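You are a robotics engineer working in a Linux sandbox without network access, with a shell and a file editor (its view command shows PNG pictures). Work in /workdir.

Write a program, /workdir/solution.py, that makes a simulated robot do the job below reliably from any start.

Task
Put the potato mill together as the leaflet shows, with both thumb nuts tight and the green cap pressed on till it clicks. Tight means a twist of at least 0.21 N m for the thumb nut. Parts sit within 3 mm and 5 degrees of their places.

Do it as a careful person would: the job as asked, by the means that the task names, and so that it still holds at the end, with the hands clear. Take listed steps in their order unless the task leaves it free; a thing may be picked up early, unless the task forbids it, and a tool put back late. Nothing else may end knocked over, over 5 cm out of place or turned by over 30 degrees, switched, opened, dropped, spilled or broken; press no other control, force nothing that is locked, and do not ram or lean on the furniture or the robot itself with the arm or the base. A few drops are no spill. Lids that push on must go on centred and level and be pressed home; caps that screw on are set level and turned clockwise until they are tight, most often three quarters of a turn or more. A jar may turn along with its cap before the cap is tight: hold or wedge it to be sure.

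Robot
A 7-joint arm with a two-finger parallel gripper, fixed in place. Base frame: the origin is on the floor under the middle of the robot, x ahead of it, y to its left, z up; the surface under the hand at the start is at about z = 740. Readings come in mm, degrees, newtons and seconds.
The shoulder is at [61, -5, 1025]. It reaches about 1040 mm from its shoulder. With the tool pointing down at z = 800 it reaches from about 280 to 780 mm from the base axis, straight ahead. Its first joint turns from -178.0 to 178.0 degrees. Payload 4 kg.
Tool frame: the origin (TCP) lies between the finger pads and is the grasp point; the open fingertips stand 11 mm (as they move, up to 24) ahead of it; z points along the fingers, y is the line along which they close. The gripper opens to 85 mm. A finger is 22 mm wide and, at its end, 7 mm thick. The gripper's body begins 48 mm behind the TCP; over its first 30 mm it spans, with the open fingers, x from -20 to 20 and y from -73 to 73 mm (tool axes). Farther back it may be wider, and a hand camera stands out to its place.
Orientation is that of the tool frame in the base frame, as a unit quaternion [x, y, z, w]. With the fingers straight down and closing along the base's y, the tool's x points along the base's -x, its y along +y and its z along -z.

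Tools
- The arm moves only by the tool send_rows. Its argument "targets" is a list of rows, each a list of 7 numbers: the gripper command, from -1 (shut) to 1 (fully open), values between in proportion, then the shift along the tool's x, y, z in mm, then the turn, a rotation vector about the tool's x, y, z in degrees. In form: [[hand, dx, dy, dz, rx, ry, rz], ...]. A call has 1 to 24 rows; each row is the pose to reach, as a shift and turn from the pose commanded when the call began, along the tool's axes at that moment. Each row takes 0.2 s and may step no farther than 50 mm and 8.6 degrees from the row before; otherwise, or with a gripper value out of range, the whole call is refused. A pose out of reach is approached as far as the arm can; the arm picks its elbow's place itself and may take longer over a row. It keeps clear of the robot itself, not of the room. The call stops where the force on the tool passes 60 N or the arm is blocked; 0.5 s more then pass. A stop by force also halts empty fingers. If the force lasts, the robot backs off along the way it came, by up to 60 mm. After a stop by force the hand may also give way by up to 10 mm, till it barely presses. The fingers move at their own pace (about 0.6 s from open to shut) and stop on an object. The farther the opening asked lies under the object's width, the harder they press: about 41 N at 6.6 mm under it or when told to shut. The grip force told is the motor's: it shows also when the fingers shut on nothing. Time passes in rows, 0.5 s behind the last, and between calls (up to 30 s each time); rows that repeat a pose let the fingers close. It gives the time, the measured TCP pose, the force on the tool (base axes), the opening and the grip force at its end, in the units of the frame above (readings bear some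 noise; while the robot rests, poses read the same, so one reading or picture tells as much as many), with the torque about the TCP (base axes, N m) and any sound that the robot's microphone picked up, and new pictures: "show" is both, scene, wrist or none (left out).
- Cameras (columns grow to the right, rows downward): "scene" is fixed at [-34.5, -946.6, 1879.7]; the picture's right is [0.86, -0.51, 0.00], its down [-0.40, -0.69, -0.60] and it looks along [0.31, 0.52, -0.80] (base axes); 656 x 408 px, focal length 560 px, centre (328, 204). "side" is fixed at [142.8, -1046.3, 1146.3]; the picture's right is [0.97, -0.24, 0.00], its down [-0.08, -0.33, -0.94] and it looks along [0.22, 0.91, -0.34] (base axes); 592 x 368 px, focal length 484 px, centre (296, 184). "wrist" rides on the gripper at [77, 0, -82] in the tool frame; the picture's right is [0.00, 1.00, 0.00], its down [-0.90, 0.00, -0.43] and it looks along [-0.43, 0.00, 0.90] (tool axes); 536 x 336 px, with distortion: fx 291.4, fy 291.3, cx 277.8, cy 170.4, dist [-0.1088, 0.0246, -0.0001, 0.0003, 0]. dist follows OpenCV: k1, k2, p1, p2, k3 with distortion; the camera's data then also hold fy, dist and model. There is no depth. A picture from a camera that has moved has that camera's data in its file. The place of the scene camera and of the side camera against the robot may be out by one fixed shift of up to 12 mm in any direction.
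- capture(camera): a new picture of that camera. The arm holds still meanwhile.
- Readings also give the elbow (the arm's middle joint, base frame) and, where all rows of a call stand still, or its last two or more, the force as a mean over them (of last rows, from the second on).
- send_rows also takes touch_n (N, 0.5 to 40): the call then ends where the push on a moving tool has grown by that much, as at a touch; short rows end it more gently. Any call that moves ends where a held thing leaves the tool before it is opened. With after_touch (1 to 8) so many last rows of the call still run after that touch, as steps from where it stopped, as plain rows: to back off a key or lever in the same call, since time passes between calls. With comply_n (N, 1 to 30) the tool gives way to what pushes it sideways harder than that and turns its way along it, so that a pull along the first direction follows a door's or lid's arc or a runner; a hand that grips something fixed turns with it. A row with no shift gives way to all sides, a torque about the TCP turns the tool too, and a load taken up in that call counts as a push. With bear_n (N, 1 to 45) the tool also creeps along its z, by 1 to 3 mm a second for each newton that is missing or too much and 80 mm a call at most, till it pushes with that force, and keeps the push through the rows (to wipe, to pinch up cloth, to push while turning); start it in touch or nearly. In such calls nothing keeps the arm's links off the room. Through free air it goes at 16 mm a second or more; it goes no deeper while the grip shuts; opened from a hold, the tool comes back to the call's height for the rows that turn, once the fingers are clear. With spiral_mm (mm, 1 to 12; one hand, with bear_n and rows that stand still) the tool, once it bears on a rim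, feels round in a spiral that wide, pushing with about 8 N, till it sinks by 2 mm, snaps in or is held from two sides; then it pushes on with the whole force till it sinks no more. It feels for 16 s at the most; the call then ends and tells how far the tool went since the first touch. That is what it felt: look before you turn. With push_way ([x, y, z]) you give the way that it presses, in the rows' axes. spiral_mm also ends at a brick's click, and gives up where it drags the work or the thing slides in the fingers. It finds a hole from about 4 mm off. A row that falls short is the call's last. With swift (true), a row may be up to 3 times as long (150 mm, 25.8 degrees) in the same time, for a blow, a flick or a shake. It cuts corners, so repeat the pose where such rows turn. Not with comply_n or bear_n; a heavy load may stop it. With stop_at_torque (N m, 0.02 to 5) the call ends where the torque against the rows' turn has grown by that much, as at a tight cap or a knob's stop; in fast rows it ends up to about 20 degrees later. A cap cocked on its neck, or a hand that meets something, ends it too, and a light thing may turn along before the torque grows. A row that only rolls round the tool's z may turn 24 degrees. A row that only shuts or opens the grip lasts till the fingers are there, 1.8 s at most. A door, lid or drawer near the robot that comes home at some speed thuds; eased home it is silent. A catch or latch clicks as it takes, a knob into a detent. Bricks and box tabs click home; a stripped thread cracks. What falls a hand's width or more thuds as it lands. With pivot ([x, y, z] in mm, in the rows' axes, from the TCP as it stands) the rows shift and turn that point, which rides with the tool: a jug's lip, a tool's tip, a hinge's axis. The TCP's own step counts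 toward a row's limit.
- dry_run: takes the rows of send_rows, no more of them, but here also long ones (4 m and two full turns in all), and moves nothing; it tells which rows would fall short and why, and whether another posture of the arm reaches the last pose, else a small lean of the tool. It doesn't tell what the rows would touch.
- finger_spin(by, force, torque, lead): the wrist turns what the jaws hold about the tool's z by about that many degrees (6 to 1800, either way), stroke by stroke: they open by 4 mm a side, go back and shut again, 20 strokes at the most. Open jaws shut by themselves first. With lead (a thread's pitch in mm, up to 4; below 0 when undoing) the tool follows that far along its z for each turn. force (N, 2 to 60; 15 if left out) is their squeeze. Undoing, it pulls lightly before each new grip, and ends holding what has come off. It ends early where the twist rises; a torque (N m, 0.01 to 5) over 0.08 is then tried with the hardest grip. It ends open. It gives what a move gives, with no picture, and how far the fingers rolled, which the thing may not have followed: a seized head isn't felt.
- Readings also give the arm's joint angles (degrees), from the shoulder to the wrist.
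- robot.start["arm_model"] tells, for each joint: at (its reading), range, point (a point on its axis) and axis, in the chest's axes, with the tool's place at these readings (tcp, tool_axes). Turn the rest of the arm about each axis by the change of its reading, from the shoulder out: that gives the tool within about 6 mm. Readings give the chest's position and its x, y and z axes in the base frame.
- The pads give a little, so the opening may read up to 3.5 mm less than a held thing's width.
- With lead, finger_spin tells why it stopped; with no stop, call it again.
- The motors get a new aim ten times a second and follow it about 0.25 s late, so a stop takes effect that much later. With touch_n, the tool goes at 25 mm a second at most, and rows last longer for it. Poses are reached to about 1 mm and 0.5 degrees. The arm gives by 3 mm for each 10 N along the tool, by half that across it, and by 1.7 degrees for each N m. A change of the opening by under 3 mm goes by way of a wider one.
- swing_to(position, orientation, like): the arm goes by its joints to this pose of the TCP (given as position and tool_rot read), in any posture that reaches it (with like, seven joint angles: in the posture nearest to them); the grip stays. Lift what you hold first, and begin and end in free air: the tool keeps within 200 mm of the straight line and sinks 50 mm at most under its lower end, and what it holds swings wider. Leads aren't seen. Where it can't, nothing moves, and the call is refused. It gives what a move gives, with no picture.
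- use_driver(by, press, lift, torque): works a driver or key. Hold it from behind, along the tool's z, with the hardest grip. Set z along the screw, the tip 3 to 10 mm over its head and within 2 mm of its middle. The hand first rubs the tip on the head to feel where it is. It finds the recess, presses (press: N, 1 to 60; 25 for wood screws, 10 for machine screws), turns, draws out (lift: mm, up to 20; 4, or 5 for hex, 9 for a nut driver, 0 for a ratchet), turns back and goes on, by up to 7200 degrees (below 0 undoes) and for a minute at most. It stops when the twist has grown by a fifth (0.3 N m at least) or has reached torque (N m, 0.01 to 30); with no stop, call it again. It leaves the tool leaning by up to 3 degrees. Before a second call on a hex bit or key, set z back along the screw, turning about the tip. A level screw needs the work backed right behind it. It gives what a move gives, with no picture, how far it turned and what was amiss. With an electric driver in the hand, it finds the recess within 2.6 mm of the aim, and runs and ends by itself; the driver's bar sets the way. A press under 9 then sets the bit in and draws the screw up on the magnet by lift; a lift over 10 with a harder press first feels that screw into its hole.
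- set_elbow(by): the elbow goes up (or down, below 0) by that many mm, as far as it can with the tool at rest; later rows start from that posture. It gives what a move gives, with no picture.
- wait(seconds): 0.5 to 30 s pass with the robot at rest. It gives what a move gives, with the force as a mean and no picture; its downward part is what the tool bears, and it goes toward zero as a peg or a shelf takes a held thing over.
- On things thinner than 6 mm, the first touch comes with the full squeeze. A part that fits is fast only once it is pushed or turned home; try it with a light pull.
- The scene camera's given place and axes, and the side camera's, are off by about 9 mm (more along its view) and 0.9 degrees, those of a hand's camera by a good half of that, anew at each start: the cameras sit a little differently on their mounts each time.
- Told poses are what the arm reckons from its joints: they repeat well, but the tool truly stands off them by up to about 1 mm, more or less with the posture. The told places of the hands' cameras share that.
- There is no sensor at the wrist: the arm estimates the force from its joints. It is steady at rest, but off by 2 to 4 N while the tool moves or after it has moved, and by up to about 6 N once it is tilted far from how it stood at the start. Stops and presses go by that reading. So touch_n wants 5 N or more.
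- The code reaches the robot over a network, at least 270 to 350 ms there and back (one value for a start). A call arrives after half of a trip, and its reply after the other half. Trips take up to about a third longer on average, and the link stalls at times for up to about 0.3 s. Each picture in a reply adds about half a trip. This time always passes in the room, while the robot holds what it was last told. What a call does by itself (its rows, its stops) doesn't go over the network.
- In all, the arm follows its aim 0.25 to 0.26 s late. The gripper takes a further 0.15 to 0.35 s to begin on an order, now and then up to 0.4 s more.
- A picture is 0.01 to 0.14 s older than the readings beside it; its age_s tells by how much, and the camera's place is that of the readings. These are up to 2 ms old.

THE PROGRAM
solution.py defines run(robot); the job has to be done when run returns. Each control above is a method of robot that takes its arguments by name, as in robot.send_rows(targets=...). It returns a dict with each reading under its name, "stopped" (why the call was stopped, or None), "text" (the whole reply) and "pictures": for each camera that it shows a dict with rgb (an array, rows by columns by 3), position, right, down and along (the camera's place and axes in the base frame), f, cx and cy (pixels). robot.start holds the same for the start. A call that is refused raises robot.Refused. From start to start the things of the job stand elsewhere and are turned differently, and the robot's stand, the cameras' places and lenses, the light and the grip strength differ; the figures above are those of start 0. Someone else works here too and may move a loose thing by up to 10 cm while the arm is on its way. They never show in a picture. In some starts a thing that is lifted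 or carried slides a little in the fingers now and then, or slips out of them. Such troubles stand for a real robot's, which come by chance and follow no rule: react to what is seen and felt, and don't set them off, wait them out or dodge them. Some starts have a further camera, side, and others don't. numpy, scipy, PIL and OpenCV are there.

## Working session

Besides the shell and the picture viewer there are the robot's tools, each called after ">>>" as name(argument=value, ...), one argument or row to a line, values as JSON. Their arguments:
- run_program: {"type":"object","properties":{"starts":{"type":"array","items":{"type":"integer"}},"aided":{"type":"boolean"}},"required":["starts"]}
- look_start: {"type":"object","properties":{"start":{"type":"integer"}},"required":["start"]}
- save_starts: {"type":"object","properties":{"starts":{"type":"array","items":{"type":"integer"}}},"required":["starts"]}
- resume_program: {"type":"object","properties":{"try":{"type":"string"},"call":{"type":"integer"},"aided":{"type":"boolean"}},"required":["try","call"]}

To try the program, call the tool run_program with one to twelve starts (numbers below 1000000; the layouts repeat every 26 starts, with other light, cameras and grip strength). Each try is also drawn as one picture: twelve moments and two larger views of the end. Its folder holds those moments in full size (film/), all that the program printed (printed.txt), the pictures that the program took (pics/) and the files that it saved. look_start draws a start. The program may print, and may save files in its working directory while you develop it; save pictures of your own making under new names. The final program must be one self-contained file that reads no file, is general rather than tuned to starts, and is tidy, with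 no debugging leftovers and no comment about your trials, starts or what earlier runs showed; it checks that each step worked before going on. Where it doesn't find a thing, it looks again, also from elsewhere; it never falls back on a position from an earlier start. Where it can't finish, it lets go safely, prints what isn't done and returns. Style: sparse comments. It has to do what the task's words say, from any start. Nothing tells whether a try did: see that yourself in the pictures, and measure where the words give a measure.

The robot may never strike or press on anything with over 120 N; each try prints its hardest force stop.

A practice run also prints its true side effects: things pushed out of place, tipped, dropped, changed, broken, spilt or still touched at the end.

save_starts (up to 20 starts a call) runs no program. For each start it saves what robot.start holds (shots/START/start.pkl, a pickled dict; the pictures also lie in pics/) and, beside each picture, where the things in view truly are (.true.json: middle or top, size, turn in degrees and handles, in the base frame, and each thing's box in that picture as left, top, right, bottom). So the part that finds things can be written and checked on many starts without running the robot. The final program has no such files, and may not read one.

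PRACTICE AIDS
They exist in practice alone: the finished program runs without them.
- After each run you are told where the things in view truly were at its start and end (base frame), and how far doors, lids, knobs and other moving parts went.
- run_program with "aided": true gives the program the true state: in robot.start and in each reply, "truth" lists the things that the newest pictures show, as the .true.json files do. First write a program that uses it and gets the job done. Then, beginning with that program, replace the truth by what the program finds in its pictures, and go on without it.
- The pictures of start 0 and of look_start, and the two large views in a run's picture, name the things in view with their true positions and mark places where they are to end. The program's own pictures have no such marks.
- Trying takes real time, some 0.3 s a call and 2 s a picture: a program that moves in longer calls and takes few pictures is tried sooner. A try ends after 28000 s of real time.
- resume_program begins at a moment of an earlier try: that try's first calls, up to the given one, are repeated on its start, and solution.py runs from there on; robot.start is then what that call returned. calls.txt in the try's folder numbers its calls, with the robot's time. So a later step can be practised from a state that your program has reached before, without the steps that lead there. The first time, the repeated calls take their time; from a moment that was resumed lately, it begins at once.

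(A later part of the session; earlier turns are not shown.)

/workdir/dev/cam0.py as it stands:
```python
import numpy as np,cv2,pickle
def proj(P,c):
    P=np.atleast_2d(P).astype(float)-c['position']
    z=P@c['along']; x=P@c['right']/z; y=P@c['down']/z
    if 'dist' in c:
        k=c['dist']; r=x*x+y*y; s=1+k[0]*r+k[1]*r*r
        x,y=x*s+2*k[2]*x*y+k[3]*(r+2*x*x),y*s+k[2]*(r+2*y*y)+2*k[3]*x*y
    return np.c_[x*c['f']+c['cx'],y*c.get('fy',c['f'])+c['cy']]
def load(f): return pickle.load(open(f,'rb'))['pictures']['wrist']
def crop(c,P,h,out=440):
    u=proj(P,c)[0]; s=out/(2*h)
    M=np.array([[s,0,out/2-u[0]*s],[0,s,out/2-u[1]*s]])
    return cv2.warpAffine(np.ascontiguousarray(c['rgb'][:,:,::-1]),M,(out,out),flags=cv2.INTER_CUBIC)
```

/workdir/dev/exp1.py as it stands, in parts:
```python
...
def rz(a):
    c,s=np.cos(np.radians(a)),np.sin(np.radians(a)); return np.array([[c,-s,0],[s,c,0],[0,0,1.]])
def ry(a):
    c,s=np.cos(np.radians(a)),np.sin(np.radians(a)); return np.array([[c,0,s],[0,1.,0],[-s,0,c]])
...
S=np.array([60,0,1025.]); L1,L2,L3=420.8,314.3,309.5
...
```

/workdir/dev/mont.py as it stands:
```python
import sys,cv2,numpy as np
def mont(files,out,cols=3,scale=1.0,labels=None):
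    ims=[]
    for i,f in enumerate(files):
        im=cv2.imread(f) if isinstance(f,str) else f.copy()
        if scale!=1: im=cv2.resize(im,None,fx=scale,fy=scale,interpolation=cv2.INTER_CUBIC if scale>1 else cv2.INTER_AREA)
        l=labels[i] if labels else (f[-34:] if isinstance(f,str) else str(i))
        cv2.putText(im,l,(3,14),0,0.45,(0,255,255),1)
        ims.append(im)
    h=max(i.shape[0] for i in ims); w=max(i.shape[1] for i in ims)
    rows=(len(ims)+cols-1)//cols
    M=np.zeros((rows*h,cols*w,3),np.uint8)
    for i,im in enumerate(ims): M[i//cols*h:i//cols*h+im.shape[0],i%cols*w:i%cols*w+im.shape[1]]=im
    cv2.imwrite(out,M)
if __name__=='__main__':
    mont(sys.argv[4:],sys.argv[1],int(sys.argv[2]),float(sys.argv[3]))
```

>>> run_program(
  starts=[1,2,10,11],
  aided=true,
)

```text
start 1: the program ran to its end; ended at 17 s after 11 calls; force stops 0; side effects: none; picture: runs/006_start1/film.png
truly, at the start (base frame, mm): mill base middle [55.0, 479.0, 821.0], turned -21.0 degrees; catch bowl middle [-178.0, 339.0, 766.0], turned -93.0 degrees; mill hopper middle [-252.0, 534.0, 766.0], turned -24.0 degrees; sieve disc middle [307.0, 342.0, 749.0], turned -4.0 degrees; paddle spindle middle [147.0, 306.0, 799.0], turned -82.0 degrees; brass collar middle [236.0, 534.0, 752.0], turned 71.0 degrees; black sleeve middle [228.0, 319.0, 770.0], turned -84.0 degrees; cream sleeve middle [439.0, 372.0, 766.0], turned -124.0 degrees; black sleeve middle [395.0, 310.0, 770.0], turned -165.0 degrees; cream sleeve middle [481.0, 531.0, 776.0], turned 54.0 degrees; bridge bar middle [89.0, 308.0, 746.0], turned 1.0 degrees; mill crank middle [393.0, 439.0, 765.0], turned 4.0 degrees; thumb nut middle [520.0, 338.0, 747.0], turned 104.0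 degrees; thumb nut middle [496.0, 421.0, 747.0], turned -5.0 degrees; end cap middle [-88.0, 293.0, 749.0], turned 179.0 degrees; parts stand middle [391.0, 563.0, 756.0], turned -1.0 degrees
truly, at the end (base frame, mm): mill base middle [55.0, 479.0, 821.0], turned -21.0 degrees; catch bowl middle [-178.0, 339.0, 766.0], turned -93.0 degrees; mill hopper middle [-252.0, 534.0, 766.0], turned -24.0 degrees; sieve disc middle [307.0, 342.0, 749.0], turned -4.0 degrees; paddle spindle middle [147.0, 306.0, 799.0], turned -82.0 degrees; brass collar middle [236.0, 534.0, 752.0], turned 71.0 degrees; black sleeve middle [228.0, 319.0, 770.0], turned -84.0 degrees; cream sleeve middle [439.0, 372.0, 766.0], turned -124.0 degrees; black sleeve middle [395.0, 310.0, 770.0], turned -165.0 degrees; cream sleeve middle [481.0, 531.0, 776.0], turned 54.0 degrees; bridge bar middle [89.0, 308.0, 746.0], turned 1.0 degrees; mill crank middle [393.0, 439.0, 765.0], turned 4.0 degrees; thumb nut middle [520.0, 338.0, 747.0], turned 104.0 degrees; thumb nut middle [496.0, 421.0, 747.0], turned -5.0 degrees; end cap middle [-88.0, 293.0, 749.0], turned 179.0 degrees; leaflet middle [120.0, 753.0, 873.0], turned 3.0 degrees
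0 6.8 None [ 91.  -4.  -0. 113.   1.  41.  -1.] [-10.3   0.2  -9.3  -0.2  -1.6  -0.2   2.1] [ 0.5  0.1 -0.2]
time_s: 6.8
position: [55.7, 422.3, 1070.6]
tool_rot: [0.682, 0.685, 0.18, -0.18]
force: [1.0, 0.3, 2.0]
wrist_torque: [-0.04, 0.24, 0.08]
gripper_width: 85.3
gripper_force: 0.1
joint angles: [80.7, -3.4, -9.3, 112.8, -0.9, 41.0, 0.7]
elbow: [61.0, -27.0, 1445.1]
chest position: [0.1, 0.1, 1024.9]
chest axes: [[1.0, 0.0, 0.0], [0.0, 1.0, 0.0], [0.0, 0.0, 1.0]]
refused it found no way there; nothing moved [ 92.           7.05844668 -16.25713709 108.82252713   1.46784759
  23.69658433 -24.08886063]
refused it found no way there; nothing moved [ 92.          -9.31590888 -14.15872631 113.79808434 -13.83310641
  52.03829748 -12.98185957]
3 4.3 None [ 91. -17.  -0. 114.   0.  72.  -1.] [-4.2 -0.2 -2.5  0.1 -1.  -0.1  1.8] [ 0.1 -0.3 -0.2]
4 2.7 None [ 73.  -9.   0. 114.  11.  51.  15.] [-2.3 -0.  -1.5 -0.2 -0.7 -0.   1. ] [ 0.2 -0.   0.1]
5 2.8 None [ 75.   7.   0. 109.   7.  23.  15.] [-4.5  0.2 -4.7 -0.2  1.5  0.1 -1.1] [ 0.4  0.2 -0.6]
real 239.42881870269775 23.85433316230774

start 2: the program ran to its end; ended at 22 s after 13 calls; force stops 0; side effects: none; picture: runs/006_start2/film.png
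truly, at the start (base frame, mm): mill base middle [565.0, 458.0, 821.0], turned -97.0 degrees; catch bowl middle [384.0, 765.0, 766.0], turned -84.0 degrees; mill hopper middle [572.0, 761.0, 766.0], turned -68.0 degrees; sieve disc middle [370.0, 285.0, 749.0], turned -53.0 degrees; paddle spindle middle [400.0, 556.0, 753.0], turned 177.0 degrees; brass collar middle [594.0, 44.0, 752.0], turned 61.0 degrees; black sleeve middle [820.0, 185.0, 770.0], turned -60.0 degrees; cream sleeve middle [546.0, 123.0, 776.0], turned 139.0 degrees; black sleeve middle [344.0, 81.0, 770.0], turned -15.0 degrees; cream sleeve middle [691.0, 209.0, 766.0], turned -24.0 degrees; bridge bar middle [396.0, 485.0, 746.0], turned -67.0 degrees; mill crank middle [438.0, 132.0, 765.0], turned -128.0 degrees; thumb nut middle [347.0, 128.0, 747.0], turned -106.0 degrees; thumb nut middle [307.0, 37.0, 747.0], turned 7.0 degrees; end cap middle [304.0, 502.0, 749.0], turned 21.0 degrees; parts stand middle [567.0, 196.0, 756.0], turned -92.0 degrees
truly, at the end (base frame, mm): mill base middle [565.0, 458.0, 821.0], turned -97.0 degrees; catch bowl middle [384.0, 765.0, 766.0], turned -84.0 degrees; mill hopper middle [572.0, 761.0, 766.0], turned -68.0 degrees; sieve disc middle [370.0, 285.0, 749.0], turned -53.0 degrees; paddle spindle middle [400.0, 556.0, 753.0], turned 177.0 degrees; brass collar middle [594.0, 44.0, 752.0], turned 61.0 degrees; black sleeve middle [820.0, 185.0, 770.0], turned -60.0 degrees; cream sleeve middle [546.0, 123.0, 776.0], turned 139.0 degrees; black sleeve middle [344.0, 81.0, 770.0], turned -15.0 degrees; cream sleeve middle [691.0, 209.0, 766.0], turned -24.0 degrees; bridge bar middle [396.0, 485.0, 746.0], turned -67.0 degrees; mill crank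 middle [438.0, 132.0, 765.0], turned -128.0 degrees; thumb nut middle [347.0, 128.0, 747.0], turned -106.0 degrees; thumb nut middle [307.0, 37.0, 747.0], turned 7.0 degrees; end cap middle [304.0, 502.0, 749.0], turned 21.0 degrees; leaflet middle [809.0, 455.0, 873.0], turned -90.0 degrees
0 7.8 None [41. 23. -0. 80. -2. 48.  5.] [-0.8  0.1 -1.1 -0.   0.8  0.  -0.2] [ 0.3  0.  -0.7]
time_s: 7.8
position: [524.3, 418.6, 1070.1]
tool_rot: [0.893, 0.372, 0.235, -0.094]
force: [1.1, 0.4, 0.6]
wrist_torque: [-0.14, 0.26, -0.24]
gripper_width: 85.2
gripper_force: 0.1
joint angles: [40.4, 23.5, -1.1, 79.6, -1.5, 47.7, 4.7]
elbow: [190.9, 103.9, 1410.9]
chest position: [-0.0, -0.1, 1024.8]
chest axes: [[1.0, 0.0, 0.0], [0.0, 1.0, 0.0], [0.0, 0.0, 1.0]]
1 2.7 None [ 51.  32.   0.  72. -14.  36.  -3.] [-0.5 -0.  -0.9 -0.2  1.4  0.1 -1.1] [-0.5  0.3  0.2]
2 2.6 None [ 56.  19.  -0.  81.  -6.  59. -26.] [-0.4 -0.2 -0.2  0.4 -0.1 -0.4  0.3] [-0.7  0.  -0.2]
3 3.2 None [41. 11. -0. 88. -2. 70.  4.] [ 0.3 -0.1  0.6  0.  -0.1  0.   0.5] [-0.1 -0.4  0.5]
4 2.4 None [31. 18.  0. 84. 12. 56. 12.] [-0.4  0.1 -0.2 -0.2 -0.1  0.3 -0. ] [ 0.1 -0.1 -0.2]
5 2.6 None [32. 33.  0. 71.  8. 37. 14.] [-0.4  0.1 -0.6 -0.3  0.7  0.2 -0.4] [0.3 0.2 0.3]
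real 239.42322707176208 34.648287773132324

start 10: the program ran to its end; ended at 20 s after 13 calls; force stops 0; side effects: none; picture: runs/006_start10/film.png
truly, at the start (base frame, mm): mill base middle [191.0, 483.0, 821.0], turned 14.0 degrees; catch bowl middle [-108.0, 314.0, 766.0], turned 118.0 degrees; mill hopper middle [-147.0, 645.0, 766.0], turned -94.0 degrees; sieve disc middle [393.0, 303.0, 749.0], turned -13.0 degrees; paddle spindle middle [319.0, 423.0, 749.0], turned -71.0 degrees; brass collar middle [622.0, 470.0, 752.0], turned -131.0 degrees; black sleeve middle [325.0, 596.0, 749.0], turned 92.0 degrees; cream sleeve middle [434.0, 466.0, 776.0], turned 178.0 degrees; black sleeve middle [264.0, 276.0, 770.0], turned 121.0 degrees; cream sleeve middle [542.0, 471.0, 776.0], turned 170.0 degrees; bridge bar middle [136.0, 336.0, 746.0], turned -178.0 degrees; mill crank middle [507.0, 417.0, 765.0], turned 5.0 degrees; thumb nut middle [507.0, 281.0, 747.0], turned 155.0 degrees; thumb nut middle [533.0, 344.0, 747.0], turned -111.0 degrees; end cap middle [-161.0, 484.0, 749.0], turned -73.0 degrees; leaflet middle [183.0, 729.0, 873.0], turned 2.0 degrees
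truly, at the end (base frame, mm): mill base middle [191.0, 483.0, 821.0], turned 14.0 degrees; catch bowl middle [-108.0, 314.0, 766.0], turned 118.0 degrees; mill hopper middle [-147.0, 645.0, 766.0], turned -94.0 degrees; sieve disc middle [393.0, 303.0, 749.0], turned -13.0 degrees; paddle spindle middle [319.0, 423.0, 749.0], turned -71.0 degrees; brass collar middle [622.0, 470.0, 752.0], turned -131.0 degrees; black sleeve middle [325.0, 596.0, 749.0], turned 92.0 degrees; cream sleeve middle [434.0, 466.0, 776.0], turned 178.0 degrees; black sleeve middle [264.0, 276.0, 770.0], turned 121.0 degrees; cream sleeve middle [542.0, 471.0, 776.0], turned 170.0 degrees; bridge bar middle [136.0, 336.0, 746.0], turned -178.0 degrees; mill crank middle [507.0, 417.0, 765.0], turned 5.0 degrees; thumb nut middle [507.0, 281.0, 747.0], turned 155.0 degrees; thumb nut middle [533.0, 344.0, 747.0], turned -111.0 degrees; end cap middle [-161.0, 484.0, 749.0], turned -73.0 degrees; parts stand middle [465.0, 528.0, 756.0], turned 0.0 degrees
0 5.5 None [ 75.  -1.  -0. 110.  -0.  41.   0.] [ 5.2 -0.1  5.6  0.  -0.5  0.2  0.8] [-0.   0.4  0.1]
time_s: 5.5
position: [176.2, 428.5, 1070.9]
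tool_rot: [0.767, 0.589, 0.2, -0.155]
force: [-2.5, 1.6, -0.3]
wrist_torque: [-0.1, -0.08, -0.34]
gripper_width: 85.2
gripper_force: 0.0
joint angles: [79.9, -0.7, 5.6, 110.2, -0.7, 41.2, 1.2]
elbow: [64.9, -4.9, 1446.2]
chest position: [0.1, -0.0, 1024.8]
chest axes: [[1.0, 0.0, 0.0], [0.0, 1.0, 0.0], [0.0, 0.0, 1.0]]
1 3.0 None [ 89.   9.   0. 106.  -8.  24. -14.] [-1.7  0.1 -2.  -0.2  1.4  0.1 -1.2] [-0.   0.   0.1]
2 2.9 None [ 91.  -6.   0. 112. -11.  51. -14.] [-6.7 -0.1 -5.9  0.  -1.  -0.   1.3] [-0.2 -0.3 -0.2]
3 2.7 None [ 75. -14.   0. 112.  -0.  71.   0.] [-2.3 -0.1 -1.  -0.  -0.8  0.   1.6] [ 0.4 -0.2  0.4]
4 2.6 None [ 58.  -6.   0. 112.  11.  51.  15.] [-0.   0.2  0.5 -0.3 -0.5  0.3  0.8] [0.5 0.  0.1]
5 3.0 None [ 60.   9.   0. 106.   7.  24.  15.] [-2.   0.2 -2.1 -0.5  0.7  0.7 -0.3] [0.5 0.  0. ]
real 239.41803574562073 31.96947979927063

start 11: the program ran to its end; ended at 21 s after 12 calls; force stops 0; side effects: none; picture: runs/006_start11/film.png
truly, at the start (base frame, mm): mill base middle [411.0, -164.0, 821.0], turned -89.0 degrees; catch bowl middle [283.0, 118.0, 766.0], turned -176.0 degrees; mill hopper middle [490.0, 105.0, 766.0], turned -98.0 degrees; sieve disc middle [291.0, -562.0, 749.0], turned -129.0 degrees; paddle spindle middle [352.0, -428.0, 788.0], turned -127.0 degrees; brass collar middle [567.0, -273.0, 752.0], turned -47.0 degrees; black sleeve middle [448.0, -327.0, 780.0], turned -148.0 degrees; cream sleeve middle [233.0, -189.0, 766.0], turned 11.0 degrees; black sleeve middle [577.0, -382.0, 770.0], turned 153.0 degrees; cream sleeve middle [451.0, -547.0, 749.0], turned -9.0 degrees; bridge bar middle [296.0, -156.0, 746.0], turned -84.0 degrees; mill crank middle [238.0, -422.0, 765.0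], turned 127.0 degrees; thumb nut middle [216.0, -248.0, 747.0], turned 14.0 degrees; thumb nut middle [627.0, -395.0, 747.0], turned -108.0 degrees; end cap middle [318.0, 9.0, 749.0], turned 4.0 degrees; parts stand middle [477.0, -415.0, 756.0], turned -90.0 degrees
truly, at the end (base frame, mm): mill base middle [411.0, -164.0, 821.0], turned -89.0 degrees; catch bowl middle [283.0, 118.0, 766.0], turned -176.0 degrees; mill hopper middle [490.0, 105.0, 766.0], turned -98.0 degrees; sieve disc middle [291.0, -562.0, 749.0], turned -129.0 degrees; paddle spindle middle [352.0, -428.0, 788.0], turned -127.0 degrees; brass collar middle [567.0, -273.0, 752.0], turned -47.0 degrees; black sleeve middle [448.0, -327.0, 780.0], turned -148.0 degrees; cream sleeve middle [233.0, -189.0, 766.0], turned 11.0 degrees; black sleeve middle [577.0, -382.0, 770.0], turned 153.0 degrees; cream sleeve middle [451.0, -547.0, 749.0], turned -9.0 degrees; bridge bar middle [296.0, -156.0, 746.0], turned -84.0 degrees; mill crank middle [238.0, -422.0, 765.0], turned 127.0 degrees; thumb nut middle [216.0, -248.0, 747.0], turned 14.0 degrees; thumb nut middle [627.0, -395.0, 747.0], turned -108.0 degrees; end cap middle [318.0, 9.0, 749.0], turned 4.0 degrees; parts stand middle [477.0, -415.0, 756.0], turned -90.0 degrees
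0 6.0 None [-20. -17.  -0. 123.   6.  45. -13.] [ 0.6 -0.1  0.8  0.  -0.   0.   0.4] [0.  0.2 0.3]
time_s: 6.0
position: [360.9, -137.1, 1071.1]
tool_rot: [0.935, -0.249, 0.246, 0.062]
force: [2.0, -1.4, 0.2]
wrist_torque: [0.42, 0.33, -0.05]
gripper_width: 85.3
gripper_force: 0.1
joint angles: [-19.8, -17.0, 0.8, 123.0, 6.2, 45.0, -12.5]
elbow: [-57.1, 35.9, 1427.0]
chest position: [0.1, 0.0, 1024.9]
chest axes: [[1.0, 0.0, 0.0], [0.0, 1.0, 0.0], [0.0, 0.0, 1.0]]
1 3.3 None [-10.  -5.  -0. 123. -19.  22.   6.] [ 2.5 -0.   2.5  0.1  0.9  0.1 -0.6] [-0.3 -0.2 -0.5]
2 3.1 None [ -6. -23.   0. 124. -14.  54.  -7.] [-0.4 -0.2  0.1  0.1 -0.2 -0.1  0.7] [-0.2  0.3 -0. ]
3 3.0 None [-16. -31.   0. 121.   4.  80. -14.] [-0.8 -0.2 -0.3  0.1 -0.1 -0.1  0.5] [-0.3  0.2 -0.2]
refused it found no way there; nothing moved [-4.93558024e+01 -2.25042383e+01 -1.89558984e-16  1.23112461e+02
  8.88501402e+00  5.38327266e+01  1.88606215e+01]
5 4.8 None [-43.  -5.  -0. 122.   7.  22.  13.] [ 2.8  0.   2.9 -0.2  0.2  0.4 -0.1] [ 0.1 -0.1 -0.5]
real 239.42134523391724 29.76923894882202
```

```bash
cd /workdir
python - <<'E'
import sys,pickle; sys.path.insert(0,'dev')
import numpy as np,cv2
from cam0 import proj
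from mont import mont
from exp1 import *
ims=[]
for s in (0,6,14,18,19,21,24,13):
    c=pickle.load(open(f'shots/{s}/start.pkl','rb'))['pictures']['scene']
    im=np.ascontiguousarray(np.clip(c['rgb'][:,:,::-1]*2.2,0,255).astype(np.uint8))
    for z in (740,900,1100,1300):
        t=np.linspace(0,6.3,30)
        cv2.polylines(im,[proj(np.c_[-90+30*np.cos(t),140+30*np.sin(t),z+0*t],c).astype(np.int32)],1,(0,255,0))
    ims.append(im[:330,:330])
mont(ims,'view/a.png',4,1)
def seg(a,b,m):
    t=np.clip((m-a)@(b-a)/((b-a)@(b-a)),0,1); return np.linalg.norm(a+t*(b-a)-m)
M=np.array([-90,140.])
def cl(q):
    A=rz(q[0])@ry(q[1]); E=S+L1*A[:,2]; W=E+L2*(A@rz(-q[2])@ry(q[3]))[:,2]
    return round(seg(S[:2],E[:2],M)),round(seg(E[:2],W[:2],M))
for s in (8,9,14,15,16,22,23,27,32): print(s,cl(pickle.load(open(f'shots/{s}/start.pkl','rb'))['joint angles']))
for q in ([92,7,-16,108.8],[92,-9.3,-14,113.8],[-49,-22.5,0,123],[91,-4,0,113],[91,-17,0,114],[-16,-31,0,121],[-20,-17,0,123]): print(q,cl(q))
E
```

```text
8 (144, 144)
9 (161, 131)
14 (140, 140)
15 (141, 138)
16 (163, 139)
22 (136, 144)
23 (134, 144)
27 (142, 141)
32 (148, 152)
[92, 7, -16, 108.8] (173, 112)
[92, -9.3, -14, 113.8] (205, 92)
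[-49, -22.5, 0, 123] (48, 48)
[91, -4, 0, 113] (205, 148)
[91, -17, 0, 114] (205, 148)
[-16, -31, 0, 121] (93, 93)
[-20, -17, 0, 123] (104, 104)
```

View /workdir/view/a.png

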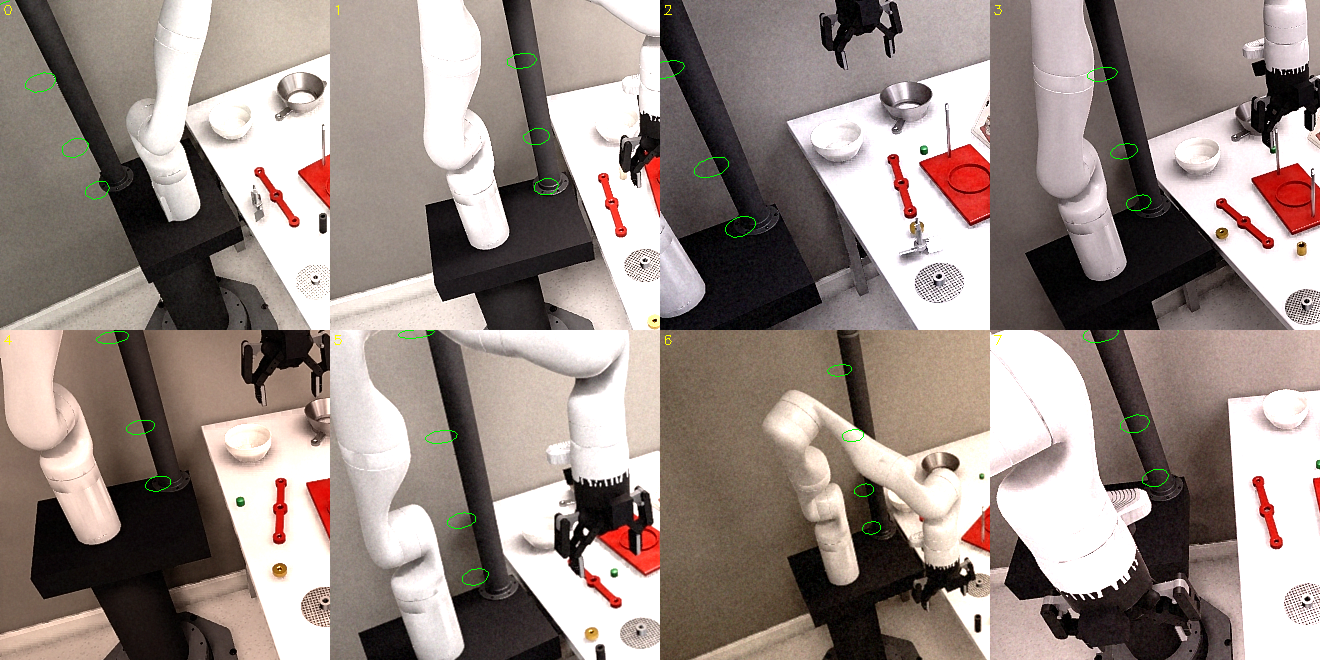

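```bash
cd /workdir; python - <<'E'
import sys,pickle; sys.path.insert(0,'dev')
import numpy as np,cv2
from cam0 import proj
from exp1 import *
# dark-axis search of the mast in many scene pictures
G=np.mgrid[-120:0:3,110:220:3].reshape(2,-1).T; sc=np.zeros(len(G))
for s in range(40):
    c=pickle.load(open(f'shots/{s}/start.pkl','rb'))['pictures']['scene']
    g=c['rgb'].astype(float).mean(2); g=cv2.GaussianBlur((g<0.3*np.percentile(g,90)).astype(float),(0,0),5)
    for z in (900,1000,1100,1200):
        u=proj(np.c_[G,np.full(len(G),z)],c).round().astype(int)
        if (u>0).all() and (u[:,0]<656).all() and (u[:,1]<408).all(): sc+=g[u[:,1],u[:,0]]
M=G[sc.argmax()].astype(float); print(M)
def seg(a,b,m):
    t=np.clip((m-a)@(b-a)/((b-a)@(b-a)),0,1); return np.linalg.norm(a+t*(b-a)-m)
def cl(q):
    A=rz(q[0])@ry(q[1]); E=S+L1*A[:,2]; W=E+L2*(A@rz(-q[2])@ry(q[3]))[:,2]
    return round(seg(S[:2],E[:2],M)),round(seg(E[:2],W[:2],M))
for s in (8,9,14,15,16,22,23,27,32): print(s,cl(pickle.load(open(f'shots/{s}/start.pkl','rb'))['joint angles']))
for q in ([92,7,-16,108.8],[92,-9.3,-14,113.8],[-49,-22.5,0,123],[91,-4,0,113],[91,-17,0,114],[-16,-31,0,121],[-20,-17,0,123]): print(q,cl(q))
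E
```

```text
[-51. 167.]
8 (104, 100)
9 (139, 86)
14 (100, 95)
15 (105, 94)
16 (147, 98)
22 (94, 97)
23 (93, 97)
27 (102, 96)
32 (109, 105)
[92, 7, -16, 108.8] (159, 66)
[92, -9.3, -14, 113.8] (201, 48)
[-49, -22.5, 0, 123] (46, 46)
[91, -4, 0, 113] (201, 108)
[91, -17, 0, 114] (201, 108)
[-16, -31, 0, 121] (130, 130)
[-20, -17, 0, 123] (125, 125)
```

```bash
cd /workdir; mkdir -p src; cat > src/a_geom.py <<'E'
"""Assembles the potato mill. Lengths are in mm, angles in degrees, poses are 4x4 matrices."""
import itertools

import cv2
import numpy as np
from scipy import ndimage
from scipy.optimize import least_squares
from scipy.spatial import ConvexHull
from scipy.spatial.transform import Rotation

X, Y, Z = np.eye(3)
norm = np.linalg.norm


# ---------------------------------------------------------------- geometry

def unit(v):
    v = np.asarray(v, float)
    return v / (norm(v, axis=-1, keepdims=True) + 1e-12)


def turn(vec):
    return cv2.Rodrigues(np.radians(np.asarray(vec, float)))[0]


def turn_of(R):
    return Rotation.from_matrix(R).as_rotvec(degrees=True)


def rx(a):
    return turn([a, 0, 0])


def ry(a):
    return turn([0, a, 0])


def rz(a):
    return turn([0, 0, a])


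def pose(p=(0, 0, 0), R=None):
    T = np.eye(4)
    T[:3, 3] = p
    if R is not None:
        T[:3, :3] = R
    return T


def inv(T):
    return pose(-T[:3, :3].T @ T[:3, 3], T[:3, :3].T)


def apply(T, P):
    return np.asarray(P, float) @ T[:3, :3].T + T[:3, 3]


def shifted(T, d):
    return pose(d) @ T


def nudged(T, x):
    """T shifted by x[:3] and turned about its own origin by x[3:], in the outer axes."""
    return pose(T[:3, 3] + x[:3], turn(x[3:]) @ T[:3, :3])


def bearing(v):
    return np.degrees(np.arctan2(v[1], v[0]))


def angle(a, b):
    return np.degrees(np.arccos(np.clip(unit(a) @ unit(b), -1, 1)))


def wrap(a, period=360):
    return (a + period / 2) % period - period / 2


def align(a, b):
    """The smallest turn that takes direction a to b."""
    axis = np.cross(a, b)
    return turn(unit(axis if norm(axis) > 1e-9 else np.cross(a, [.6, .8, 0])) * angle(a, b))


def spread(length, step, most=400):
    n = int(np.clip(length / step, 1, most))
    return (np.arange(n) + .5) / n


class Lathe:
    """A profile of (radius, height) points, turned about an upright axis."""

    def __init__(self, profile, x=0):
        p = np.array(profile, float)
        self.a, self.b, self.at = p[:-1], p[1:], x * X
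        way = unit(self.b - self.a)
        sharp = (way * np.roll(way, 1, 0)).sum(1) < .9
        self.rings = [r for r in np.vstack([self.a[sharp], p[-1:][:int(any(p[0] != p[-1]))]]) if r[0] > 0]
        rise = np.where(self.b[:, 1] == self.a[:, 1], .005, self.b[:, 1] - self.a[:, 1])
        self.rise, self.slope = rise, (self.b[:, 0] - self.a[:, 0]) / rise

    def blocks(self, P, D):
        P = P - self.at
        r, k = self.a[:, 0] + self.slope * (P[:, 2:] - self.a[:, 1]), self.slope * D[:, 2:]
        a = (D[:, :2] ** 2).sum(1)[:, None] - k * k + 1e-12
        b = (P[:, :2] * D[:, :2]).sum(1)[:, None] - r * k
        disc = b * b - a * ((P[:, :2] ** 2).sum(1)[:, None] - r * r)
        t = (-b + np.sqrt(abs(disc)) * np.array([1, -1])[:, None, None]) / a
        s = (P[:, 2:] + t * D[:, 2:] - self.a[:, 1]) / self.rise
        return ((disc > 0) & (t > .4) & (s >= 0) & (s <= 1)).any((0, 2))

    def edges(self, eye, step):
        P, T = [], []
        for r, z in self.rings:
            t = 2 * np.pi * spread(2 * np.pi * r, step, 70)
            P.append(np.c_[r * np.cos(t), r * np.sin(t), z + 0 * t])
            T.append(np.c_[-np.sin(t), np.cos(t), 0 * t])
        e = eye - self.at
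        for a, b, k in zip(self.a, self.b, self.slope):
            c = (a[0] + k * (e[2] - a[1])) / (norm(e[:2]) + 1e-9)
            if abs(c) < .99 and norm(b - a) > step:
                s = a + (b - a) * spread(norm(b - a), step, 30)[:, None]
                for t in np.arctan2(e[1], e[0]) + np.arccos(c) * np.array([1, -1]):
                    M = np.array([[np.cos(t), np.sin(t), 0], Z])
                    P.append(s @ M)
                    T.append(np.tile(unit(b - a) @ M, (len(s), 1)))
        return np.vstack(P) + self.at, np.vstack(T)

    def skin(self, step):
        out = []
        for a, b in zip(self.a, self.b):
            for r, z in np.linspace(a, b, int(norm(b - a) / step) + 2):
                t = 2 * np.pi * spread(2 * np.pi * r, min(step, r + .1))
                out.append(np.c_[r * np.cos(t), r * np.sin(t), z + 0 * t])
        return np.vstack(out) + self.at

    def covers(self, P):
        r = norm((P - self.at)[:, :2], axis=1)
        z = np.r_[self.a[:, 1], self.b[:, 1]]
        return (r < self.a[:, 0].max() - .2) & (P[:, 2] > z.min() - .1) & (P[:, 2] < z.max() + .1)


class Box:
    def __init__(self, centre, size, R=None):
        self.T, self.half = pose(centre, R), np.array(size) / 2

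    def local(self, P):
        return (P - self.T[:3, 3]) @ self.T[:3, :3]

    def blocks(self, P, D):
        P, D = self.local(P), D @ self.T[:3, :3] + 1e-12
        t0, t1 = (-self.half - P) / D, (self.half - P) / D
        return np.minimum(np.maximum(t0, t1).min(1), 1e4) > np.maximum(np.minimum(t0, t1).max(1), 0) + .2

    def edges(self, eye, step):
        P, T = [], []
        for i, u, v in itertools.product(range(3), (-1, 1), (-1, 1)):
            s = 2 * spread(2 * self.half[i], step, 40) - 1
            P.append(np.roll(np.c_[s, u + 0 * s, v + 0 * s], i, 1) * self.half)
            T.append(np.tile(self.T[:3, i], (len(s), 1)))
        return apply(self.T, np.vstack(P)), np.vstack(T)

    def skin(self, step):
        axes = [np.linspace(-h, h, int(2 * h / step) + 2) for h in self.half]
        P = np.stack(np.meshgrid(*axes), -1).reshape(-1, 3)
        return apply(self.T, P[(abs(P) > self.half - 1e-6).any(1)])

    def covers(self, P):
        return (abs(self.local(P)) < self.half + .1).all(1)

    def gap(self, P):
        d = abs(self.local(P)) - self.half
        return norm(np.maximum(d, 0), axis=1) + np.minimum(d.max(1), 0)


class Shape:
    def __init__(self, *solids):
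        self.solids = solids
        self.cloud = np.vstack([s.skin(5) for s in solids])
        self.middle = (self.cloud.min(0) + self.cloud.max(0)) / 2
        self.radius = norm(self.cloud - self.middle, axis=1).max()

    def hides(self, P, eye):
        return np.any([s.blocks(P, unit(eye - P)) for s in self.solids], 0)

    def edges(self, eye, step):
        """Points and tangents of the edges and outlines that show from eye."""
        found = []
        for s in self.solids:
            P, T = s.edges(eye, step)
            keep = ~np.any([o.covers(P) & (o is not s) for o in self.solids], 0)
            found.append(np.c_[P, T][keep])
        found = np.vstack(found)
        found = found[~self.hides(found[:, :3], eye)]
        return found[:, :3], found[:, 3:]


def tube(outer, bore, height, bevel=1., x=0, z=0):
    top = z + height
    return Lathe([(bore + bevel, z), (outer, z), (outer, top), (bore + bevel, top), (bore, top - bevel),
                  (bore, z + bevel), (bore + bevel, z)], x)


def rod(radius, low, high, x=0):
    return Lathe([(0, low), (radius, low), (radius, high), (0, high)], x)
E
cat > src/c_view.py <<'E'


# ---------------------------------------------------------------- pictures and model fitting

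class View:
    """One picture. `told` is the camera's pose as read, `mount` the correction found for it."""

    def __init__(self, pic, mount=None):
        self.rgb = cv2.GaussianBlur(np.asarray(pic["rgb"], np.float32), (0, 0), .6)
        R = Rotation.from_matrix(np.c_[pic["right"], pic["down"], pic["along"]]).as_matrix()
        self.told = pose(pic["position"], R)
        self.T = self.told if mount is None else self.told @ mount
        self.f = np.array([pic["f"], pic.get("fy", pic["f"])])
        self.centre = np.array([pic["cx"], pic["cy"]])
        self.dist = np.array(pic.get("dist", np.zeros(5)))
        self.size = np.array(self.rgb.shape[1::-1])
        self.blockers = []

    def pixels(self, P, T=None):
        C = apply(inv(self.T if T is None else T), P)
        xy = np.clip(C[..., :2] / np.maximum(C[..., 2:], 1), -1.6, 1.6)
        x, y, (k1, k2, p1, p2) = xy[..., :1], xy[..., 1:], self.dist[:4]
        r = x * x + y * y
        xy = xy * (1 + k1 * r + k2 * r * r + 2 * (p1 * y + p2 * x)) + r * [p2, p1]
        return xy * self.f + self.centre + PIXEL_SHIFT

    def inside(self, uv, margin=3):
        return ((uv > margin) & (uv < self.size - 1 - margin)).all(-1)

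    def sample(self, image, uv):
        flat = uv.reshape(-1, 2).astype(np.float32)
        grid = np.resize(flat, (len(flat) // 1024 + 1, 1024, 2))
        out = cv2.remap(image, grid, None, cv2.INTER_LINEAR, borderMode=cv2.BORDER_REPLICATE)
        return out.reshape(-1, *image.shape[2:])[:len(flat)].reshape(*uv.shape[:-1], *image.shape[2:])

    def shows(self, P, others=()):
        ok = self.inside(self.pixels(P))
        for shape, T in [*self.blockers, *others]:
            if ok.any():
                ok[ok] = ~shape.hides(apply(inv(T), P[ok]), apply(inv(T), self.T[:3, 3]))
        return ok

    def outline(self, shape, T, others=(), spacing=2.5):
        """Visible edge points of a shape (in its own frame) and their normals in the picture."""
        eye = apply(inv(T), self.T[:3, 3])
        P, way = shape.edges(eye, spacing * norm(eye - shape.middle) / self.f[0])
        keep = self.shows(apply(T, P), others)
        P, way = P[keep], way[keep]
        d = self.pixels(apply(T, P + .1 * way)) - self.pixels(apply(T, P))
        return P, unit(d) @ [[0, 1], [-1, 0]]

    def match(self, shape, T, reach, others=()):
        """For each edge point, the picture's edge within `reach` pixels of it and its weight."""
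        P, n = self.outline(shape, T, others)
        uv = self.pixels(apply(T, P))
        s = np.arange(-np.ceil(reach) - 1, np.ceil(reach) + 1.1, .5)
        line = uv[:, None] + s[:, None] * n[:, None]
        side = (n @ [[0, 1], [-1, 0]])[:, None]
        rgb = sum(self.sample(self.rgb, line + k * side) for k in (-1, 0, 1)) / 3
        g = norm(rgb[:, 2:] - rgb[:, :-2], axis=2) / np.sqrt(rgb[:, 1:-1].sum(2) + 30)
        lo, mid, hi = g[:, :-2], g[:, 1:-1], g[:, 2:]
        strength = np.where((mid >= lo) & (mid > hi), mid / (mid + .5), 0)
        i = np.arange(len(P)), (strength * np.exp(-(s[2:-2] / reach) ** 2)).argmax(1)
        off = s[2:-2][i[1]] + .25 * (hi[i] - lo[i]) / np.maximum(2 * mid[i] - lo[i] - hi[i], 1e-6)
        return P, n, uv + np.clip(off, -reach - 1, reach + 1)[:, None] * n, np.where(mid[i] > .17, strength[i], 0)

    def support(self, shape, T, others=(), tolerance=1.):
        """How many edge points show, and how many of them the picture bears out."""
        P, n, uv, w = self.match(shape, T, 2, others)
        near = abs(((self.pixels(apply(T, P)) - uv) * n).sum(1)) < tolerance
        return np.array([len(P), (near & (w > 0)).sum()])


def fit(shape, T, views, free, reaches=(3, 2, 1.5, 1.2), others=(), frame=None):
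    """Moves T onto the edges. `free` gives the leeway of each shift and turn (0: fixed) in `frame`."""
    free, x = np.array(free, float), np.zeros(6)
    on, F = free > 0, np.eye(3) if frame is None else frame

    def moved(values):
        x[on] = values
        return nudged(T, np.r_[F @ x[:3], F @ x[3:]])

    values = x[on]
    for reach in reaches:
        seen = [(v, *v.match(shape, moved(values), reach, others)) for v in views]

        def misfit(values):
            M = moved(values)
            r = np.hstack([((v.pixels(apply(M, P)) - uv) * n).sum(1) for v, P, n, uv, w in seen])
            return np.r_[soften(r, reach) * np.hstack([s[4] for s in seen]), values / free[on]]

        values = least_squares(misfit, values, diff_step=None, max_nfev=8).x
    return moved(values)


def soften(r, reach):
    c = .3 * reach
    return np.sign(r) * c * np.sqrt(np.log1p((r / c) ** 2))
E
cat > dev/lib.py <<'E'
import glob,pickle,sys,json
sys.path.insert(0,'/workdir/dev')
from mont import mont
SRC=''.join(open(f).read() for f in sorted(glob.glob('/workdir/src/*.py')))
exec(compile(SRC,'src','exec'))
def overlay(v,items,P=None,h=None,out=440,others=(),dots=True):
    rgb=getattr(v,'raw',v.rgb)
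    if P is None: s=out/v.size[0]; M=np.array([[s,0,.5*s-.5],[0,s,.5*s-.5]]); sz=(out,int(v.size[1]*s))
    else:
        u=v.pixels(np.array(P,float)); s=out/(2*h); M=np.array([[s,0,out/2-u[0]*s],[0,s,out/2-u[1]*s]]); sz=(out,out)
    g=200/np.percentile(rgb,90)
    im=cv2.warpAffine(np.clip(rgb[:,:,::-1]*g,0,255).astype(np.uint8),M,sz,flags=cv2.INTER_CUBIC)
    for sh,T in items:
        Q,n=v.outline(sh,T,others)
        for q in v.pixels(apply(T,Q))@M[:,:2].T+M[:,2]:
            cv2.circle(im,(int(q[0]*8),int(q[1]*8)),6,(0,255,0),-1,cv2.LINE_AA,3)
    return im
E
cat > src/b_parts.py <<'E'
PIXEL_SHIFT=0.
E
cat > dev/meas1.py <<'E'
from lib import *
d='runs/005_start0/'
V={f.split('/')[-1][:-4]:View(pickle.load(open(f,'rb'))['pictures']['wrist']) for f in sorted(glob.glob(d+'*.pkl'))}
Tp=lambda x,y,a,z=740: pose([x,y,z],rz(a))
def post(x): return Lathe([(4,14),(4,160),(2.8,162),(0,162)],x)
base=Shape(Box([0,0,7],[235,140,14]),Lathe([(42,14),(42,20),(39,20),(39,14)]),post(96),post(-96))
bridge=Shape(Box([48,0,6],[80,18,12]),Box([-48,0,6],[80,18,12]),tube(16,6.5,12),tube(12,4.5,12,x=96),tube(12,4.5,12,x=-96))
things={'base':(base,Tp(440,-166,-85)),'bridge':(bridge,Tp(279,-95,-89)),'b1':(Shape(tube(10,4.5,60)),Tp(570,-433,0)),'b2':(Shape(tube(10,4.5,60)),Tp(331,-244,0)),
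'c1':(Shape(tube(10,4.5,52)),Tp(572,-205,0)),'c2':(Shape(tube(10,4.5,52)),Tp(555,-277,0)),'n1':(Shape(tube(14.8,4.2,15)),Tp(339,-552,0)),'n2':(Shape(tube(14.8,4.2,15)),Tp(588,-518,0)),
'col':(Shape(tube(11.25,6.5,24)),Tp(418,-561,0)),'cap':(Shape(rod(10,0,18)),Tp(375,-381,0))}
def calib(V,things,reaches=(10,6,4,3,2,1.5),x0=None):
    x=np.zeros(6) if x0 is None else x0
    for reach in reaches:
        seen=[(v,T,*v.match(sh,T,reach)) for v in V.values() for sh,T in things.values()]
        seen=[s for s in seen if len(s[2])>10]
        def f(x):
            D=nudged(np.eye(4),x)
            return np.hstack([soften(((v.pixels(apply(T,P),v.told@D)-uv)*n).sum(1),reach)*w for v,T,P,n,uv,w in seen])
        r=least_squares(f,x,max_nfev=10); x=r.x
        for v in V.values(): v.T=v.told@nudged(np.eye(4),x)
        print(reach,x.round(2),np.sqrt((r.fun**2).mean()))
    return x
if __name__=='__main__':
    x=calib(V,things)
    ims=[overlay(V['base_0_0'],things.values(),[440,-166,790],170,600),overlay(V['post_0_10'],things.values(),[440,-166,750],100,600),overlay(V['bridge_0_10'],things.values(),[279,-135,750],100,600)]
    mont(ims,'view/a.png',3)
    for s in range(0,40,5):
        o=pickle.load(open(f'shots/{s}/start.pkl','rb')); v=View(o['pictures']['wrist'])
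        M=inv(pose(o['position'],Rotation.from_quat(o['tool_rot']).as_matrix()))@v.told
        print(M[:3,3].round(1),M[:3,2].round(4),v.centre,v.f)
E
PYTHONPATH=dev python dev/meas1.py
```

```text
Traceback (most recent call last):
  File "/workdir/dev/meas1.py", line 1, in <module>
    from lib import *
  File "/workdir/dev/lib.py", line 3, in <module>
    from mont import mont
  File "/workdir/dev/mont.py", line 1, in <module>
    import sys,cv2,numpy as np
ModuleNotFoundError: No module named 'cv2'
```

View /workdir/view/a.png

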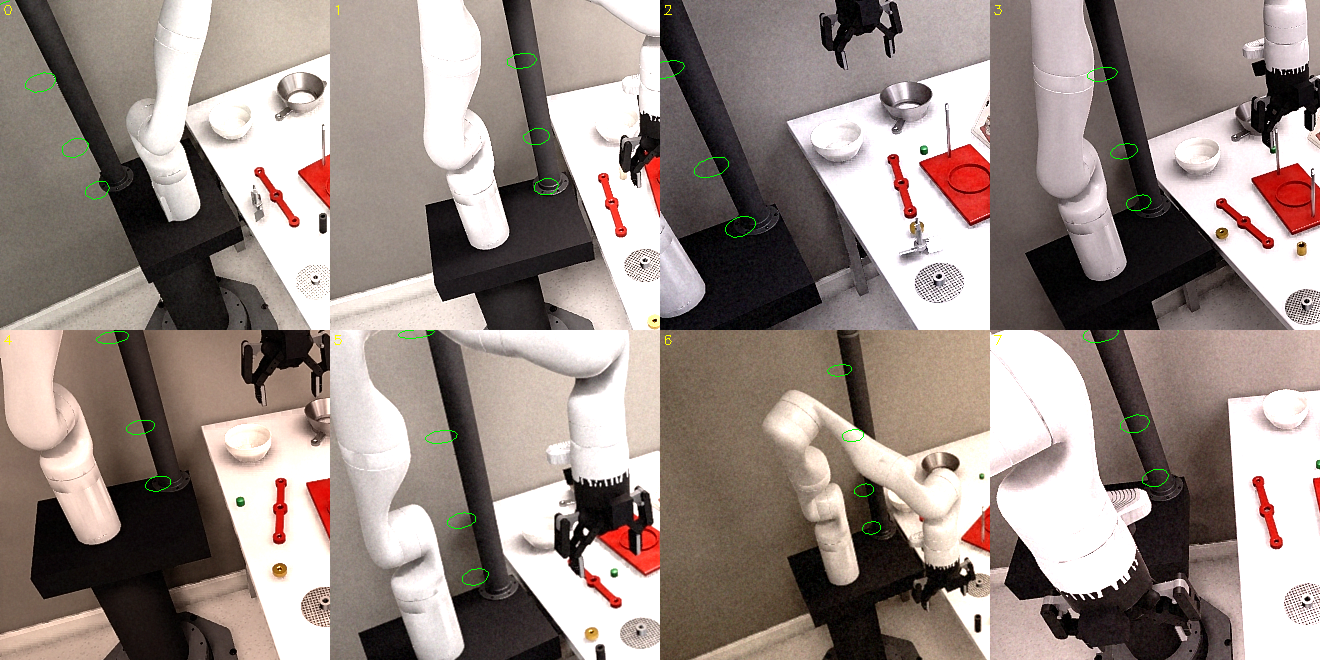

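```bash
cd /workdir; time python dev/meas1.py
```

```text
10 [1.83 0.53 3.98 0.08 0.09 0.22] 1.674162765896502
6 [1.81 0.27 5.62 0.06 0.24 0.35] 1.0071184014413939
4 [1.86 0.18 5.98 0.06 0.25 0.38] 0.7426870427341765
3 [1.88 0.12 6.07 0.05 0.24 0.38] 0.6067603269414187
2 [1.88 0.04 6.11 0.03 0.24 0.38] 0.44678620767272026
1.5 [ 1.88 -0.01  6.12  0.02  0.23  0.37] 0.38416141402613113
[ 75.6  -0.4 -80.8] [-4.303e-01  5.000e-04  9.027e-01] [277.8 170.4] [291.4 291.3]
[ 76.5  -1.1 -80.6] [-0.4318  0.      0.902 ] [277.8 170.4] [291.4 291.3]
[ 76.3  -1.5 -80.4] [-4.302e-01 -1.000e-04  9.027e-01] [277.8 170.4] [291.4 291.3]
[ 76.3   1.2 -80.5] [-0.4298 -0.0018  0.9029] [277.8 170.4] [291.4 291.3]
[ 75.5   0.1 -80.7] [-4.306e-01  4.000e-04  9.026e-01] [277.8 170.4] [291.4 291.3]
[ 77.1  -1.1 -80.8] [-4.299e-01  5.000e-04  9.029e-01] [277.8 170.4] [291.4 291.3]
[ 74.8  -0.9 -77.8] [-4.292e-01 -3.000e-04  9.032e-01] [277.8 170.4] [291.4 291.3]
[ 77.3   1.5 -80.6] [-4.309e-01  1.000e-04  9.024e-01] [277.8 170.4] [291.4 291.3]
real	0m10.858s
user	0m15.956s
sys	0m0.290s
```

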